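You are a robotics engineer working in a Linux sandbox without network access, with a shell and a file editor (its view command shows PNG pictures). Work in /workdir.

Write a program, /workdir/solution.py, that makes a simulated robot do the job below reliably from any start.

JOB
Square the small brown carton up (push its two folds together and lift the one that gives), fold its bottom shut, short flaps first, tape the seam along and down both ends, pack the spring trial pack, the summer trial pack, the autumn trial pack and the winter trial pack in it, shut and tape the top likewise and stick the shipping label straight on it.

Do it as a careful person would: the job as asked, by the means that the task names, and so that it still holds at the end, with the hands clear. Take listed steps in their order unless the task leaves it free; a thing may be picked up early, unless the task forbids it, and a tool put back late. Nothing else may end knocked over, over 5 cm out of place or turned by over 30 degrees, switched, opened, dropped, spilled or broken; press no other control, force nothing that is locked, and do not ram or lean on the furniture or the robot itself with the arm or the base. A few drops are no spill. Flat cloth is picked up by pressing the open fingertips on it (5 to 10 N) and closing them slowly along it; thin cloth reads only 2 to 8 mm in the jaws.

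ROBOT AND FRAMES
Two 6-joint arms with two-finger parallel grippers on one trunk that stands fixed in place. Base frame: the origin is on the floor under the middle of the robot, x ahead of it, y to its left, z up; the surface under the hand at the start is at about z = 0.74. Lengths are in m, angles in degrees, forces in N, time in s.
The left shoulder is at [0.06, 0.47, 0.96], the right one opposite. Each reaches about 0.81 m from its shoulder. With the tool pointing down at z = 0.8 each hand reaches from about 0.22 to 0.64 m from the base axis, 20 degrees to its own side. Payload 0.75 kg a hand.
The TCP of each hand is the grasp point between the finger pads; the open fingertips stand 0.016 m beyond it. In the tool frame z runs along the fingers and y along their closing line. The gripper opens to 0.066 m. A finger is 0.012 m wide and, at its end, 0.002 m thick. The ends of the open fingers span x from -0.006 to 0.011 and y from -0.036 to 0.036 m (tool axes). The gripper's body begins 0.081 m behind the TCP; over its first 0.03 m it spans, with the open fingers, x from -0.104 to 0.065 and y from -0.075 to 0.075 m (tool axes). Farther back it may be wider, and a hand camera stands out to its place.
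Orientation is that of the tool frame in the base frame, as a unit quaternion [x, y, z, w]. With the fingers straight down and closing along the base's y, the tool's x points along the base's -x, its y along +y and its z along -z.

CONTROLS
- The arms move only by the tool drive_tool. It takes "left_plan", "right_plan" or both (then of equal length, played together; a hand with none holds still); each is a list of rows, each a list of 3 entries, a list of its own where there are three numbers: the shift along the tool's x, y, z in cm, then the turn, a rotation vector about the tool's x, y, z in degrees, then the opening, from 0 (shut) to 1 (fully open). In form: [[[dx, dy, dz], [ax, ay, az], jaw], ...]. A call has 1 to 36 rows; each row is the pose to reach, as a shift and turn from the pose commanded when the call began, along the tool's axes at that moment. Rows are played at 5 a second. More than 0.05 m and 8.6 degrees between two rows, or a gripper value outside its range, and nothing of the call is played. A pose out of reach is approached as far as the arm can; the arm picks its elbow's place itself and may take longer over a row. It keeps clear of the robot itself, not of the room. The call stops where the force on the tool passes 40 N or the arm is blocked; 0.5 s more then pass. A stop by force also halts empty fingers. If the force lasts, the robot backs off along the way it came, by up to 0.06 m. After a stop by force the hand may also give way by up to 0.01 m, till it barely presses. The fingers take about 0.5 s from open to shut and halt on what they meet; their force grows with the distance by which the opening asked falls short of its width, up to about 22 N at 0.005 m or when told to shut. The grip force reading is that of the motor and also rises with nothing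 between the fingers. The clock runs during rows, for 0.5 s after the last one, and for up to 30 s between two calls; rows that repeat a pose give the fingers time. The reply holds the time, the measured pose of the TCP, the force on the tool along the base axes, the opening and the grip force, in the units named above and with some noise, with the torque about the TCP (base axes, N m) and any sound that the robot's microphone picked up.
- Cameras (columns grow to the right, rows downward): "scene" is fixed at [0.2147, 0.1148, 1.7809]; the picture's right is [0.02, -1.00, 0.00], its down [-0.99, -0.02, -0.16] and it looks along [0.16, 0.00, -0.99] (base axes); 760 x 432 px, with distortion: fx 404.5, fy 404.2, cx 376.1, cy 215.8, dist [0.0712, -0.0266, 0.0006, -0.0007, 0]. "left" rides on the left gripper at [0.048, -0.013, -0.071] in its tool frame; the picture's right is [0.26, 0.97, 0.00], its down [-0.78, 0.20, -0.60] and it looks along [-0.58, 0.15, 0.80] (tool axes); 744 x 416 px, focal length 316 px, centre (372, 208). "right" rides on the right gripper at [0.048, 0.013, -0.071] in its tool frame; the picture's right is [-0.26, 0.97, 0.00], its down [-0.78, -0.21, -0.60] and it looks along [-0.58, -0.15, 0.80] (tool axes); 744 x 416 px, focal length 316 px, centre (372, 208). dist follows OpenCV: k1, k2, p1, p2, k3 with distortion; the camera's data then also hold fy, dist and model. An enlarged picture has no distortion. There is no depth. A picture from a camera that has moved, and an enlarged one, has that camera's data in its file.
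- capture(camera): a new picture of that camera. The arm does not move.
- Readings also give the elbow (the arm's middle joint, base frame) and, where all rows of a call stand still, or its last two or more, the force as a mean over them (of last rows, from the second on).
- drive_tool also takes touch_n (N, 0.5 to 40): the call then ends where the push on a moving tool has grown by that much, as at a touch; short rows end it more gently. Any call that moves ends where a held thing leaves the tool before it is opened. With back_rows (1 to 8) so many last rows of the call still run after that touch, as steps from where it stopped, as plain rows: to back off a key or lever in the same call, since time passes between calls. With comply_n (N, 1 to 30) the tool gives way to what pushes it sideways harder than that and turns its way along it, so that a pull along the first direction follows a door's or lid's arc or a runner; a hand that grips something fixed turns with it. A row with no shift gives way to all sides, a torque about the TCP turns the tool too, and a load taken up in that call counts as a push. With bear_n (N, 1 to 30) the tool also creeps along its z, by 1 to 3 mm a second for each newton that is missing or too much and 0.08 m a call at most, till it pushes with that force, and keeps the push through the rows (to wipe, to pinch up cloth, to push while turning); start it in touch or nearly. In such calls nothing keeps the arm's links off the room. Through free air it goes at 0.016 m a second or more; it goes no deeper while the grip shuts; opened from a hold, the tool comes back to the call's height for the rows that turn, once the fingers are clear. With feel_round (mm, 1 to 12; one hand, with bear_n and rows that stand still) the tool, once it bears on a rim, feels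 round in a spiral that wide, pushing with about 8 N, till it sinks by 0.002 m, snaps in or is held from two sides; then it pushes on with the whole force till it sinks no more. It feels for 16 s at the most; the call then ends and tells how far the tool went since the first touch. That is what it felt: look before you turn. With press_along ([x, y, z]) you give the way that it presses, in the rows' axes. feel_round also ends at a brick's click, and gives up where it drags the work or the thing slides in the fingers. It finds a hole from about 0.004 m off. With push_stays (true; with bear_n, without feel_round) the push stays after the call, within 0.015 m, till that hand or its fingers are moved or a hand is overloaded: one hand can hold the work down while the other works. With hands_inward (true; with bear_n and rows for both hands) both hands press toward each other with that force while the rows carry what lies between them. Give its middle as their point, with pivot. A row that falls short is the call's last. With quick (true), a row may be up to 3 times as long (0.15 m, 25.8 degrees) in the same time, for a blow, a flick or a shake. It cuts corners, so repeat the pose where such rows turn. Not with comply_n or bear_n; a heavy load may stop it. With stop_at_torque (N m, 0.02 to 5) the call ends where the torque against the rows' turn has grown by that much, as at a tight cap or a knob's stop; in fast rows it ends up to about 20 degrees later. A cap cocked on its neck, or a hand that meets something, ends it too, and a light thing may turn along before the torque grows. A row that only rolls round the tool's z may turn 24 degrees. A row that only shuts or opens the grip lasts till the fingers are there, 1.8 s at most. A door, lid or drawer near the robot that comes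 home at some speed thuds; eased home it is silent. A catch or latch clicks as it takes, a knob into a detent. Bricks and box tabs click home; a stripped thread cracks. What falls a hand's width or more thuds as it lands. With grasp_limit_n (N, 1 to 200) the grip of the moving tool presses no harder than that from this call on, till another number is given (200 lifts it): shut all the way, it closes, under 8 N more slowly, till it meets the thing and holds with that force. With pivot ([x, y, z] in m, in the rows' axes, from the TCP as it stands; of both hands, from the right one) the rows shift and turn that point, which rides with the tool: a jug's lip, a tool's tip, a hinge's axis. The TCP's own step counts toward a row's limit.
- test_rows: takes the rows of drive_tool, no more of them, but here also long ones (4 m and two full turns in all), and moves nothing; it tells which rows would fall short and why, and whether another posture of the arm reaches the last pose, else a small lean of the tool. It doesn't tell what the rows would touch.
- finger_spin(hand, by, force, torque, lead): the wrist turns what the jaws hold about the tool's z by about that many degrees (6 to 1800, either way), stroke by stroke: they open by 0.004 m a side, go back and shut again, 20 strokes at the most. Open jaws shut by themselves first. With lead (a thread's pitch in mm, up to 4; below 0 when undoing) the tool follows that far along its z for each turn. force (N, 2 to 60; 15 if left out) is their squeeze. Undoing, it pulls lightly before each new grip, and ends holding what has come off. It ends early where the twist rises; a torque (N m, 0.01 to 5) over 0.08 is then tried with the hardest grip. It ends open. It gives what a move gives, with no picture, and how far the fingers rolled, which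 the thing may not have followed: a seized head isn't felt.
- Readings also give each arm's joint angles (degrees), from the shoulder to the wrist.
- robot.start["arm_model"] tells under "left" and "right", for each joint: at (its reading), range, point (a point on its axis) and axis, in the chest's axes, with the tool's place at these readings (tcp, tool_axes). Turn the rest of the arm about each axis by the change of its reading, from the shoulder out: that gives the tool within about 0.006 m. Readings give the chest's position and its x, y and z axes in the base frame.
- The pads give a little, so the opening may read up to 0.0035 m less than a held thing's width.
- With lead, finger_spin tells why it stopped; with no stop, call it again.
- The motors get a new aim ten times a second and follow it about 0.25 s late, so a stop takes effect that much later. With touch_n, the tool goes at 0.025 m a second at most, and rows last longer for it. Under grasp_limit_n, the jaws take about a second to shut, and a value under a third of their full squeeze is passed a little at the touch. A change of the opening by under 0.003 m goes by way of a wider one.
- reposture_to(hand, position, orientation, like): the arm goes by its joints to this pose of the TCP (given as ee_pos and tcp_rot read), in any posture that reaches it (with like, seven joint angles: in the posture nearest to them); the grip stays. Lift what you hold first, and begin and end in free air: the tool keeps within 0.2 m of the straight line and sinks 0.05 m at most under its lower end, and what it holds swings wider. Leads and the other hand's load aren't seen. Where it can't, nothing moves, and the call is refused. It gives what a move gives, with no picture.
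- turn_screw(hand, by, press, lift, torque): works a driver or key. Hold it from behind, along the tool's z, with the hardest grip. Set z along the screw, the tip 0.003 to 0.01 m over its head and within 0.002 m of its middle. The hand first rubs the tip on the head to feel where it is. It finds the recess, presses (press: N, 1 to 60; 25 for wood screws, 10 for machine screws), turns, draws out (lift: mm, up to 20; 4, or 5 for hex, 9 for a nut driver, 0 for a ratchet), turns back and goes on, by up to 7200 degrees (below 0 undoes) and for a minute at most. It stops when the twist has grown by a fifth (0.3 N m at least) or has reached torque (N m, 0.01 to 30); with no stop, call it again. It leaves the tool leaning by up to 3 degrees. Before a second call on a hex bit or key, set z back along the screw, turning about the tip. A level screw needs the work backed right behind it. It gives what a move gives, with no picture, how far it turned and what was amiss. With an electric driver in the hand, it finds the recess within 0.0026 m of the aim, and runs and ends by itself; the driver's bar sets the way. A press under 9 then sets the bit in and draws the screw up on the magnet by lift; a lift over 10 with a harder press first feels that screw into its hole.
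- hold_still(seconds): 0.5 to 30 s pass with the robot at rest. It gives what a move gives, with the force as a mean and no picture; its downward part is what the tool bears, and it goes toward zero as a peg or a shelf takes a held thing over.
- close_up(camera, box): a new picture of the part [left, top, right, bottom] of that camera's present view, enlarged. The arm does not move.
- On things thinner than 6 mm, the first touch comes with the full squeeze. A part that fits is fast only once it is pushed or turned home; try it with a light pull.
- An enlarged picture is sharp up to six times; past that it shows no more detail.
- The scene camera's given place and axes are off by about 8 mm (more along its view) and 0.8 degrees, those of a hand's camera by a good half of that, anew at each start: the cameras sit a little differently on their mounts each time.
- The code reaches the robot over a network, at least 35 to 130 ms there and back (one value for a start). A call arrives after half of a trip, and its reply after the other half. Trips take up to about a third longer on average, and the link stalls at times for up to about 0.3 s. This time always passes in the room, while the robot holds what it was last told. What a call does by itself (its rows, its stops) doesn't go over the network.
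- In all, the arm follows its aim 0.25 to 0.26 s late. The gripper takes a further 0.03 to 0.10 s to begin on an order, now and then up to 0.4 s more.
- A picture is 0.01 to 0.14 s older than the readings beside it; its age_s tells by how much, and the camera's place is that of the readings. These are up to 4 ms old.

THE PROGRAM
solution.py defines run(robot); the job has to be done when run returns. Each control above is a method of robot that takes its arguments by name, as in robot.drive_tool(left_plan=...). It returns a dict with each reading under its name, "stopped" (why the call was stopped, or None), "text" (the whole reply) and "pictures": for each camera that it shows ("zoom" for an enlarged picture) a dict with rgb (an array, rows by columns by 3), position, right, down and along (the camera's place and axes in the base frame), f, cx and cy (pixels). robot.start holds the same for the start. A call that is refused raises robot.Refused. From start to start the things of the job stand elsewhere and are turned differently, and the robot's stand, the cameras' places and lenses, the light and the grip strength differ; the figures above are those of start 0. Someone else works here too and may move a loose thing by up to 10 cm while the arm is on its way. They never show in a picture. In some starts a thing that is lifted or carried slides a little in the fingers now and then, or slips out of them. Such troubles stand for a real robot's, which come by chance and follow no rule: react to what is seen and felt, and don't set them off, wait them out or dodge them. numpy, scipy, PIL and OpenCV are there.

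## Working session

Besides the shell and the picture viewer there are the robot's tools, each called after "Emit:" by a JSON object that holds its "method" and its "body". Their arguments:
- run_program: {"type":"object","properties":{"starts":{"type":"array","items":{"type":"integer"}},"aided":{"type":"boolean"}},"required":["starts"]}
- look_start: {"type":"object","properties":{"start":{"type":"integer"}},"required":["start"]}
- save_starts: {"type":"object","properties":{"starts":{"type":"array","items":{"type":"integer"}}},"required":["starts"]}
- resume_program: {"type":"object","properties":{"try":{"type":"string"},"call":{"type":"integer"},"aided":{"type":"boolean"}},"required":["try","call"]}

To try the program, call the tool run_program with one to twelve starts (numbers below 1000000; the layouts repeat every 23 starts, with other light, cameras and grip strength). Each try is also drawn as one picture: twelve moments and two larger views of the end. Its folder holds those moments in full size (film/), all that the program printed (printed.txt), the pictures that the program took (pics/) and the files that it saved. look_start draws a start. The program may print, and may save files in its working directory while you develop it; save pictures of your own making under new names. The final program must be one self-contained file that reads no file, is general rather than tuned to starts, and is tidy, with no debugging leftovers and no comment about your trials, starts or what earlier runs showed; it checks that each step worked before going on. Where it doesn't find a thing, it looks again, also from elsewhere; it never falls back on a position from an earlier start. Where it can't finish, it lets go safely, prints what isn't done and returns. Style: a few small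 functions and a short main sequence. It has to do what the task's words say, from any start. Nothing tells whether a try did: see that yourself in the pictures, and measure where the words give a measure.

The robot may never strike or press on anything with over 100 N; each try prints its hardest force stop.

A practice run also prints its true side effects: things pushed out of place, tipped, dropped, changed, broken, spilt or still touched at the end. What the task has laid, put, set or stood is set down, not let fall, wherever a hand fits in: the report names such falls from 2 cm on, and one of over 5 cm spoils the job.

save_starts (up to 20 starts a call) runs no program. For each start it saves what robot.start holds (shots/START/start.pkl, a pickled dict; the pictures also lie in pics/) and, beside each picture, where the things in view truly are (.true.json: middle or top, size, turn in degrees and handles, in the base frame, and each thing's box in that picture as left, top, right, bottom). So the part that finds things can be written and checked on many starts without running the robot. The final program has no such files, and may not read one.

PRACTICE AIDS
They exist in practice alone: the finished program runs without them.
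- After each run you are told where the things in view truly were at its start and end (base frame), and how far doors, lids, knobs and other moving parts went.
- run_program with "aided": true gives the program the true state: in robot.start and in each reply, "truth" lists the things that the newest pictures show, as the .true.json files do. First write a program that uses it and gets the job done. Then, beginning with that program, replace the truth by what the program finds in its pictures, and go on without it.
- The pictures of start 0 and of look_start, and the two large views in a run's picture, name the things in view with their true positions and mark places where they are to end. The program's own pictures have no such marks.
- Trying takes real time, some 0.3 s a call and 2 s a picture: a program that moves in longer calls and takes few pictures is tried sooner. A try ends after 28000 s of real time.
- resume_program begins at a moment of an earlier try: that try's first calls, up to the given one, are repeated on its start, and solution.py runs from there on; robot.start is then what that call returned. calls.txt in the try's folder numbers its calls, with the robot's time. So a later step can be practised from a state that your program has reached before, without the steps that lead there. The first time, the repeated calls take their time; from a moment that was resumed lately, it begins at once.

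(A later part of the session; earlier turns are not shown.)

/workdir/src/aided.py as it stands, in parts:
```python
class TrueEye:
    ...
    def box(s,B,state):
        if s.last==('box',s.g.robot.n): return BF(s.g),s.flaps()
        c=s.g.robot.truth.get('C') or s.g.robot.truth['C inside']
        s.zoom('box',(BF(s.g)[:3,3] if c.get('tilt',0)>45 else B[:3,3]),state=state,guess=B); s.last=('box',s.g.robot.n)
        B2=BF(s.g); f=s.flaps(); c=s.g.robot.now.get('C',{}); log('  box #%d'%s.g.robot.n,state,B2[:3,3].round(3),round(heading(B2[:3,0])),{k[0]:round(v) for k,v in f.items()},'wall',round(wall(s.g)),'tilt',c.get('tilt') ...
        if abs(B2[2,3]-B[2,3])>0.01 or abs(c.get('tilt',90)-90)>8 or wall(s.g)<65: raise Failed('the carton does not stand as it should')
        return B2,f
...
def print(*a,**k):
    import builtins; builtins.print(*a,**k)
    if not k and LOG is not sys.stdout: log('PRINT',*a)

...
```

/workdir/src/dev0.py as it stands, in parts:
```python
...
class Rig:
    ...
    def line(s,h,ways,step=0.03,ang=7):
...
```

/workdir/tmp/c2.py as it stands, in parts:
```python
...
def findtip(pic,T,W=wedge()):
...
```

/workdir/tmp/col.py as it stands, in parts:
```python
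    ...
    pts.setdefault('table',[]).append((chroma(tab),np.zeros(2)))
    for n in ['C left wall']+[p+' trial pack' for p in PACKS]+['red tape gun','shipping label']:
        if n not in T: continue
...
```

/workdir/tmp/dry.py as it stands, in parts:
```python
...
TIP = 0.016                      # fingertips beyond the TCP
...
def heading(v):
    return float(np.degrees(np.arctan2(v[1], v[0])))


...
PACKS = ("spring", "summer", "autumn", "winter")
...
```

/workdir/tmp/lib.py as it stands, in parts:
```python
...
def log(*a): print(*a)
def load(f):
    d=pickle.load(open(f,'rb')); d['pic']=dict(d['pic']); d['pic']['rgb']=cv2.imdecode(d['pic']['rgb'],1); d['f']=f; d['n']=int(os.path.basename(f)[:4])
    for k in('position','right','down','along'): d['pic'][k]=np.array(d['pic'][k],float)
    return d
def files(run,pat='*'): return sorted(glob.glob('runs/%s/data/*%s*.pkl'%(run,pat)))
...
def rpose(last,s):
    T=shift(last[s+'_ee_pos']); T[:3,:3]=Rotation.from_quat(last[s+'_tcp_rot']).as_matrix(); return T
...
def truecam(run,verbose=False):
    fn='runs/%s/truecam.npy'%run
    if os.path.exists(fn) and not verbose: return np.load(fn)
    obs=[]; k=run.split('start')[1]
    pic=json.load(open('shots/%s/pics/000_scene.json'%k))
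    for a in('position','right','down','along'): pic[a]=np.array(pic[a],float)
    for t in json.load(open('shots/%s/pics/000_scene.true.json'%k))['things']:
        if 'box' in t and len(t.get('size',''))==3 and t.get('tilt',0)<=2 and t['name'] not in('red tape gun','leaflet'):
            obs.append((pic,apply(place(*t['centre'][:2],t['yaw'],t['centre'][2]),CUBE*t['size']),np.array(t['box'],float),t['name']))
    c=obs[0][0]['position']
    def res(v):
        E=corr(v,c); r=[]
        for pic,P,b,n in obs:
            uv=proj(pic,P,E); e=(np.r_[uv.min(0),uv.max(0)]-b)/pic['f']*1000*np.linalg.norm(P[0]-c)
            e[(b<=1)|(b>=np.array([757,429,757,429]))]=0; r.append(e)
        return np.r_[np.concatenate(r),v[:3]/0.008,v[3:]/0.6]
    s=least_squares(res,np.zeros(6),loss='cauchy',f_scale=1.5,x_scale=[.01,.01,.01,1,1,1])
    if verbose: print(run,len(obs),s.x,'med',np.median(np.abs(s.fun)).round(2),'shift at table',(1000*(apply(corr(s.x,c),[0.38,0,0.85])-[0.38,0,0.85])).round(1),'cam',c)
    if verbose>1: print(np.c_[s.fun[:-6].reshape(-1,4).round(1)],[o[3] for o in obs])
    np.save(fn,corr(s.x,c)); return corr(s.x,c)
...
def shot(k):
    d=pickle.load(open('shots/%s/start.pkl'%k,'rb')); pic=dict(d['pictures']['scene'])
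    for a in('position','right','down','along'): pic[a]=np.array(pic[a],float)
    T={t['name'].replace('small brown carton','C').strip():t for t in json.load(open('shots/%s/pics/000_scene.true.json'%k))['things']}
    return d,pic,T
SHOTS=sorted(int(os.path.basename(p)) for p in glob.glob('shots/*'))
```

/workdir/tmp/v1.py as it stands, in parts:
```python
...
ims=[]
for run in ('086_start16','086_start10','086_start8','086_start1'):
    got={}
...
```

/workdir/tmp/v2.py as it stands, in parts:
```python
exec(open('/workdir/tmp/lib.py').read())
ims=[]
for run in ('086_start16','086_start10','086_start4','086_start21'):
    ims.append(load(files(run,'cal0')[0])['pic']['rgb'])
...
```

View /workdir/tmp/a.png

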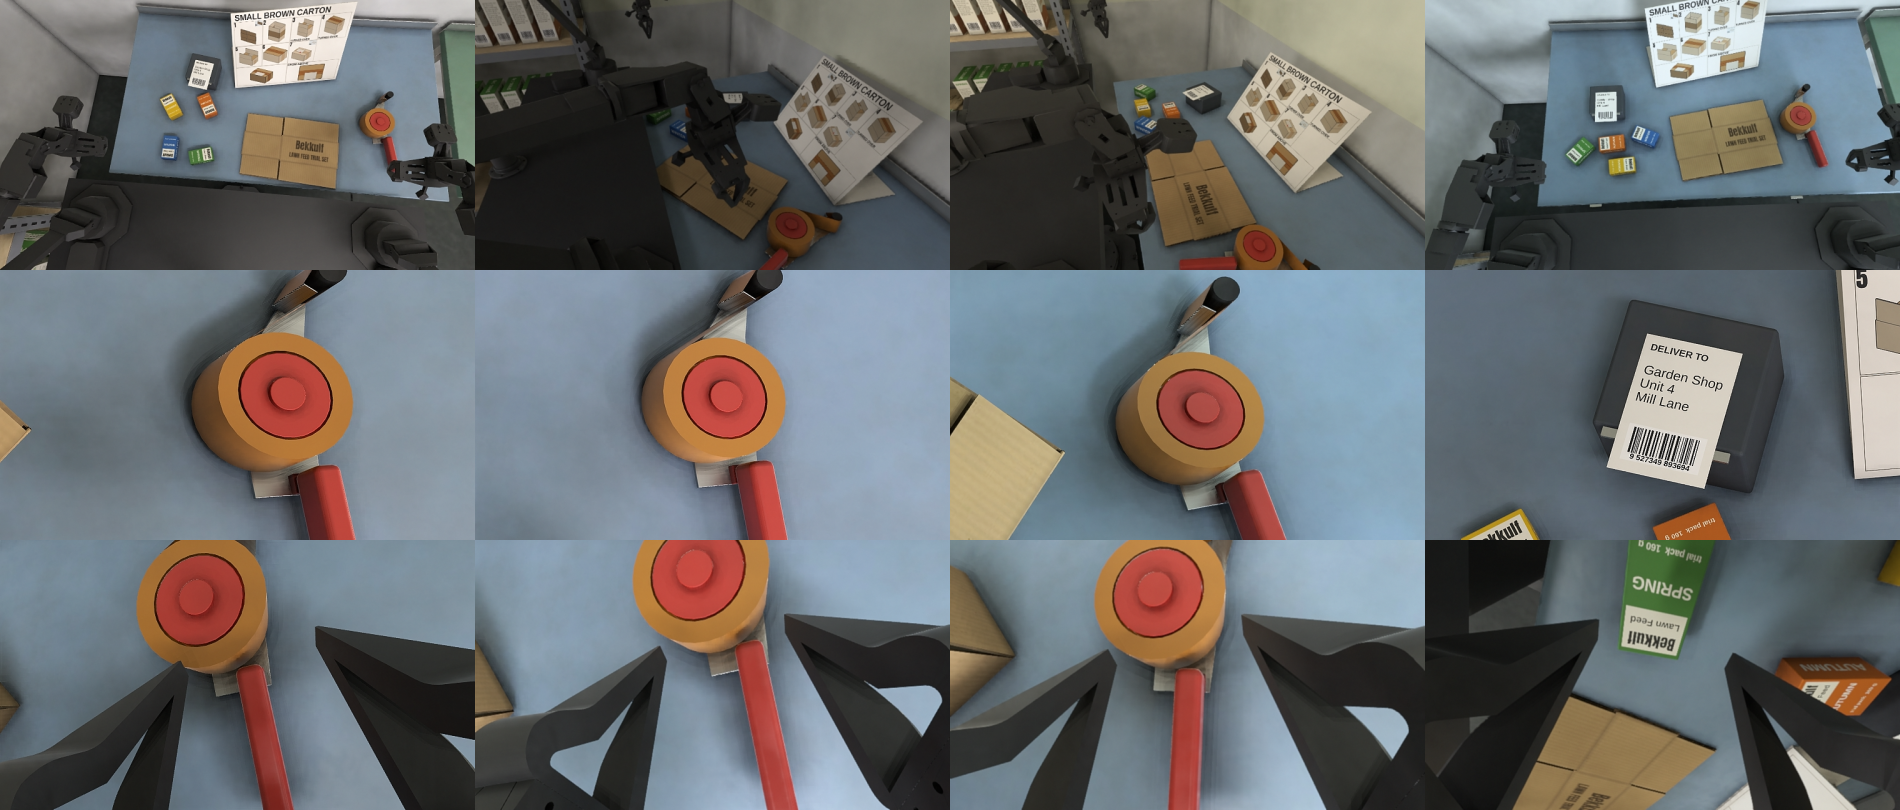

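```bash
cd /workdir; cat > tmp/col2.py <<'EOF'
exec(open('/workdir/tmp/lib.py').read())
def chroma(c): c=np.log(c+4.); return np.stack([c[...,0]-c[...,1],c[...,2]-c[...,1]],-1)
H=np.zeros((3,300,300))
for i,pat in enumerate(('_gun','_box','note')):
  for run in ('086_start16','086_start1','086_start21','086_start10','086_start12','086_start8'):
    F=files(run,'cal0'); c=load(F[0])['pic']['rgb'].reshape(-1,3); ch=chroma(c); m=(np.linalg.norm(ch-[-0.14,0.1],axis=1)<0.12)&(c.mean(1)>45); t=np.median(ch[m],0)
    for f in files(run,pat)[-12:]:
        im=cv2.GaussianBlur(load(f)['pic']['rgb'].astype(np.float32),(0,0),1).reshape(-1,3); ch=chroma(im)-t
        H[i]+=np.histogram2d(ch[:,1],ch[:,0],300,[[-2,1],[-1,2]])[0]
im=np.hstack([cv2.resize((255*np.log1p(h)/np.log1p(h).max()).astype(np.uint8),(600,600)) for h in H]); im=cv2.applyColorMap(im,cv2.COLORMAP_JET)
for k in range(3):
  for v in np.arange(-1,2,0.5): cv2.line(im,(k*600+int((v+1)*200),0),(k*600+int((v+1)*200),600),(255,255,255),1); cv2.putText(im,'%.1f'%v,(k*600+int((v+1)*200)+2,595),0,.5,(255,255,255))
for v in np.arange(-2,1,0.5): cv2.line(im,(0,int((v+2)*200)),(1800,int((v+2)*200)),(255,255,255),1); cv2.putText(im,'%.1f'%v,(2,int((v+2)*200)+14),0,.5,(255,255,255))
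cv2.imwrite('tmp/a.png',im)
y=[]
for k in SHOTS:
    d,pic,T=shot(k); y.append((T['C inside']['yaw'] if 'C inside' in T else T['C']['yaw'],*T['shipping label']['centre'][:2],T['shipping label']['yaw']+90,*pic['position']))
y=np.array(y); print(y.min(0),y.max(0)); print(y[y[:,5]<-0.5,4:]); 
for run in sorted(glob.glob('runs/08[3-6]*')):
    for f in files(run[5:],'scene')[:1]:
        t=load(f)['truth'].get('red tape gun'); print(run[5:],t and (t['centre'],t['yaw'],t['handles'],t['size']))
EOF
python3 tmp/col2.py
```

```text
[-105.        0.526     0.159   -28.       -0.0685   -0.7544    1.3799] [170.       0.674    0.329   20.       0.4573   0.445    2.1827]
[[ 0.2643 -0.6977  1.4096]
 [ 0.1455 -0.7208  1.3822]
 [ 0.4047 -0.6486  1.5924]
 [ 0.0637 -0.7544  1.3799]
 [ 0.4573 -0.7367  1.5027]]
083_start1 ([0.598, -0.488, 0.769], 23.0, [[0.519, -0.541, 0.769]], [0.307, 0.125, 0.058])
083_start10 ([0.429, -0.422, 0.769], 23.0, [[0.35, -0.475, 0.769]], [0.307, 0.125, 0.058])
083_start11 ([0.418, -0.505, 0.769], 16.0, [[0.332, -0.547, 0.769]], [0.307, 0.125, 0.058])
083_start14 ([0.512, -0.476, 0.769], -7.0, [[0.417, -0.481, 0.769]], [0.307, 0.125, 0.058])
083_start20 ([0.414, -0.476, 0.769], 10.0, [[0.325, -0.509, 0.769]], [0.307, 0.125, 0.058])
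083_start8 ([0.602, -0.421, 0.769], -4.0, [[0.508, -0.432, 0.769]], [0.307, 0.125, 0.058])
084_start1 ([0.598, -0.488, 0.769], 23.0, [[0.519, -0.541, 0.769]], [0.307, 0.125, 0.058])
084_start10 ([0.429, -0.422, 0.769], 23.0, [[0.35, -0.475, 0.769]], [0.307, 0.125, 0.058])
084_start14 ([0.512, -0.476, 0.769], -7.0, [[0.417, -0.481, 0.769]], [0.307, 0.125, 0.058])
084_start20 ([0.414, -0.476, 0.769], 10.0, [[0.325, -0.509, 0.769]], [0.307, 0.125, 0.058])
084_start8 ([0.602, -0.421, 0.769], -4.0, [[0.508, -0.432, 0.769]], [0.307, 0.125, 0.058])
085_start1 ([0.598, -0.488, 0.769], 23.0, [[0.519, -0.541, 0.769]], [0.307, 0.125, 0.058])
085_start10 ([0.429, -0.422, 0.769], 23.0, [[0.35, -0.475, 0.769]], [0.307, 0.125, 0.058])
085_start20 ([0.414, -0.476, 0.769], 10.0, [[0.325, -0.509, 0.769]], [0.307, 0.125, 0.058])
085_start8 ([0.602, -0.421, 0.769], -4.0, [[0.508, -0.432, 0.769]], [0.307, 0.125, 0.058])
086_start1 ([0.598, -0.488, 0.769], 23.0, [[0.519, -0.541, 0.769]], [0.307, 0.125, 0.058])
086_start10 ([0.429, -0.422, 0.769], 23.0, [[0.35, -0.475, 0.769]], [0.307, 0.125, 0.058])
086_start12 ([0.601, -0.457, 0.769], -9.0, [[0.506, -0.459, 0.769]], [0.307, 0.125, 0.058])
086_start16 ([0.447, -0.517, 0.769], 9.0, [[0.357, -0.549, 0.769]], [0.307, 0.125, 0.058])
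086_start19 ([0.524, -0.424, 0.769], 33.0, [[0.455, -0.489, 0.769]], [0.307, 0.125, 0.058])
086_start21 ([0.45, -0.438, 0.769], 9.0, [[0.36, -0.469, 0.769]], [0.307, 0.125, 0.058])
086_start4 ([0.492, -0.437, 0.769], -13.0, [[0.397, -0.433, 0.769]], [0.307, 0.125, 0.058])
086_start8 ([0.602, -0.421, 0.769], -4.0, [[0.508, -0.432, 0.769]], [0.307, 0.125, 0.058])
```

View /workdir/tmp/a.png

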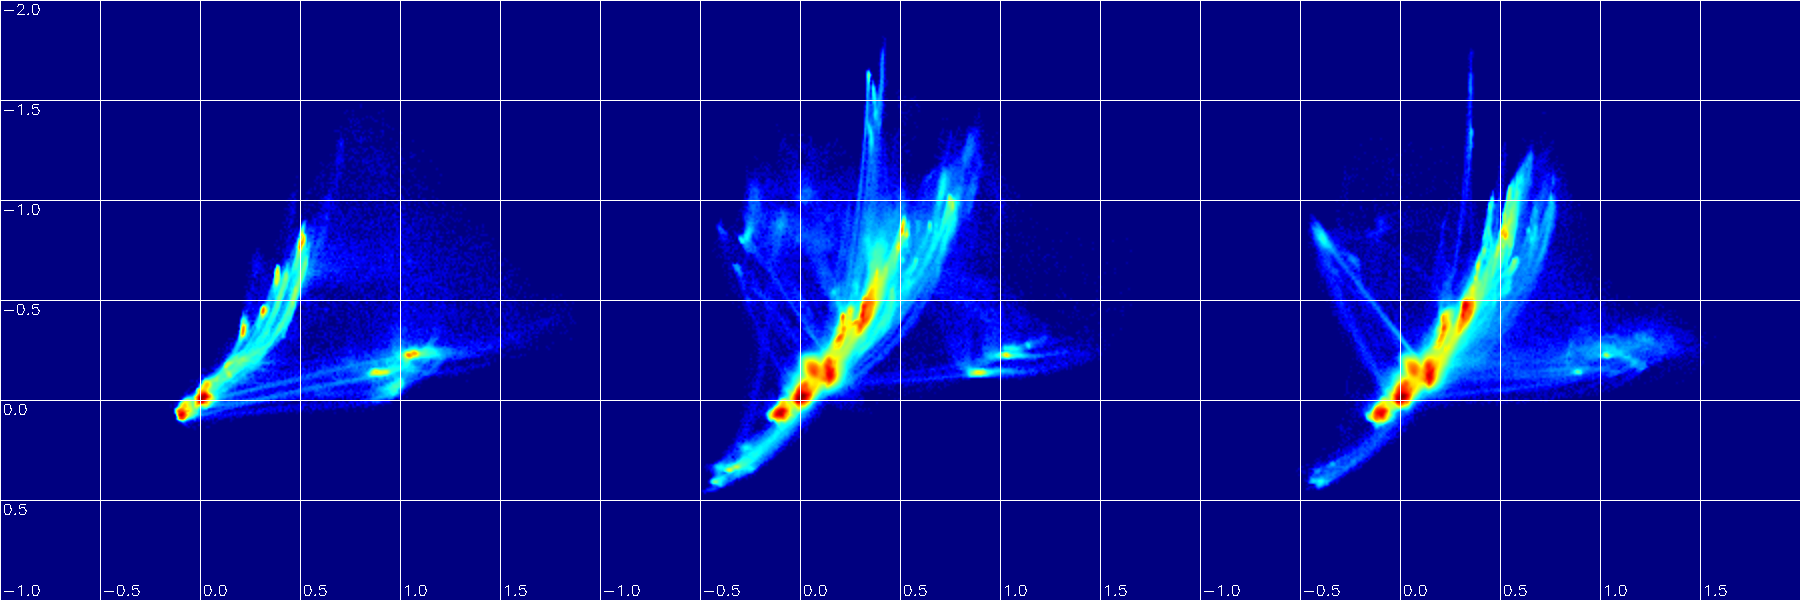

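```bash
cd /workdir; python3 - <<'EOF'
exec(open('/workdir/tmp/lib.py').read())
for k in range(23):
    d,pic,T=shot(k); c=T.get('C inside'); c2=T.get('C'); w=T['C left wall']
    print(k,c and (c['top'][:2],c['yaw']),c2 and c2['yaw'],round(heading(w['axis'])),'label',T['shipping label']['centre'][:2],T['shipping label']['yaw']+90,[T[p+' trial pack']['centre'][:2] for p in PACKS])
EOF
```

```text
0 ([0.38, -0.063], -72.0) -72.0 -162 label [0.596, 0.231] -5.0 [[0.416, 0.207], [0.287, 0.164], [0.307, 0.321], [0.529, 0.353]]
1 ([0.43, -0.101], -66.0) -66.0 -157 label [0.652, 0.165] -28.0 [[0.389, 0.313], [0.411, 0.158], [0.486, 0.291], [0.525, 0.174]]
2 ([0.355, -0.045], -90.0) None 180 label [0.555, 0.23] 0.0 [[0.426, 0.154], [0.271, 0.159], [0.437, 0.348], [0.578, 0.106]]
3 ([0.454, -0.094], -93.0) None 177 label [0.565, 0.259] 10.0 [[0.444, 0.108], [0.333, 0.234], [0.416, 0.394], [0.555, 0.07]]
4 ([0.406, -0.1], -91.0) -91.0 179 label [0.604, 0.239] 20.0 [[0.393, 0.392], [0.362, 0.263], [0.472, 0.203], [0.36, 0.132]]
5 ([0.284, -0.083], -71.0) None -161 label [0.625, 0.184] 10.0 [[0.301, 0.263], [0.338, 0.142], [0.481, 0.297], [0.476, 0.159]]
6 ([0.343, -0.099], -74.0) None -164 label [0.603, 0.214] 10.0 [[0.427, 0.173], [0.408, 0.336], [0.638, 0.08], [0.313, 0.116]]
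7 ([0.425, -0.056], -105.0) -105.0 166 label [0.555, 0.23] 0.0 [[0.311, 0.347], [0.331, 0.203], [0.447, 0.322], [0.427, 0.15]]
8 ([0.362, -0.111], -81.0) None -171 label [0.575, 0.329] -27.0 [[0.454, 0.326], [0.339, 0.374], [0.433, 0.16], [0.583, 0.166]]
9 ([0.291, -0.086], -77.0) -77.0 -167 label [0.588, 0.224] 11.0 [[0.322, 0.327], [0.318, 0.205], [0.445, 0.356], [0.443, 0.155]]
10 ([0.272, -0.116], -56.0) None -146 label [0.526, 0.193] -18.0 [[0.246, 0.255], [0.389, 0.41], [0.405, 0.235], [0.312, 0.11]]
11 ([0.343, -0.122], -88.0) -88.0 -178 label [0.575, 0.172] -7.0 [[0.31, 0.357], [0.29, 0.193], [0.442, 0.344], [0.438, 0.142]]
12 ([0.325, -0.068], -82.0) None -173 label [0.566, 0.208] -17.0 [[0.336, 0.341], [0.368, 0.179], [0.467, 0.372], [0.468, 0.219]]
13 ([0.477, -0.011], 170.0) None 80 label [0.613, 0.222] 18.0 [[0.492, 0.397], [0.332, 0.201], [0.311, 0.329], [0.474, 0.22]]
14 ([0.42, -0.113], -69.0) -69.0 -159 label [0.674, 0.184] -18.0 [[0.413, 0.293], [0.403, 0.133], [0.547, 0.334], [0.548, 0.189]]
15 ([0.416, -0.055], -104.0) -104.0 166 label [0.617, 0.159] 14.0 [[0.283, 0.343], [0.338, 0.151], [0.476, 0.328], [0.464, 0.158]]
16 ([0.317, -0.099], -94.0) None 177 label [0.615, 0.195] -9.0 [[0.298, 0.165], [0.489, 0.309], [0.506, 0.165], [0.321, 0.291]]
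17 ([0.405, -0.045], -90.0) None 180 label [0.605, 0.23] 0.0 [[0.491, 0.368], [0.389, 0.096], [0.331, 0.26], [0.502, 0.12]]
18 ([0.365, -0.11], -67.0) -67.0 -157 label [0.588, 0.172] -4.0 [[0.382, 0.418], [0.458, 0.211], [0.318, 0.137], [0.381, 0.31]]
19 ([0.395, -0.091], -62.0) -62.0 -153 label [0.664, 0.191] -11.0 [[0.413, 0.264], [0.383, 0.127], [0.527, 0.279], [0.493, 0.145]]
20 ([0.355, -0.045], -90.0) -90.0 180 label [0.555, 0.23] 0.0 [[0.305, 0.27], [0.377, 0.191], [0.43, 0.27], [0.441, 0.348]]
21 ([0.368, -0.083], -82.0) None -172 label [0.543, 0.276] 0.0 [[0.394, 0.375], [0.333, 0.224], [0.417, 0.261], [0.439, 0.14]]
22 ([0.449, -0.022], -99.0) -99.0 171 label [0.575, 0.302] -21.0 [[0.377, 0.303], [0.446, 0.153], [0.476, 0.305], [0.621, 0.15]]
```

```bash
cd /workdir; cat > tmp/c4.py <<'EOF'
__name__='x'
exec(open('/workdir/tmp/c2.py').read())
D=[]
for run in ('086_start16','086_start1','086_start19'):
    for f in files(run,'calleft')+files(run,'calright'):
        d=load(f); T=rpose(d['last'],d['tag'][3:]); D.append((d['pic'],T))
D=[x for x in D if findtip(*x)[1]>0.5][::2]; print(len(D))
def W(v): return np.array([[x,sy*y,z] for sy in(-1,1) for x,y,z in((v[0],v[2],TIP),(-v[0],v[2],TIP),(v[1],v[3],TIP-0.03),(-v[4],v[3],TIP-0.03))])
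def sc(v): return np.mean([findtip(p,T,W(v))[1] for p,T in D])
v=np.array([0.006,0.0135,0.0015,0.015,0.0135]); b=sc(v); print(b)
for it in range(2):
  for k in range(5):
    for s in (-1,1):
        w=v.copy(); w[k]+=s*(0.001 if k in(0,2) else 0.0015)/(1+it); c=sc(w)
        if c>b: v,b=w,c; print(v,b); break
EOF
time python3 tmp/c4.py
```

```text
26
0.64403385
[0.005  0.0135 0.0015 0.015  0.0135] 0.6785597
[0.005  0.012  0.0015 0.015  0.0135] 0.7023438
[0.005  0.012  0.0015 0.015  0.015 ] 0.7203502
[0.0045 0.012  0.0015 0.015  0.015 ] 0.72353303
[0.0045 0.0112 0.0015 0.015  0.015 ] 0.73061764
[0.0045 0.0112 0.001  0.015  0.015 ] 0.73145485
[0.0045 0.0112 0.001  0.0142 0.015 ] 0.7438991
[0.0045 0.0112 0.001  0.0142 0.0158] 0.7496002
real	0m30.948s
user	0m28.231s
sys	0m2.865s
```

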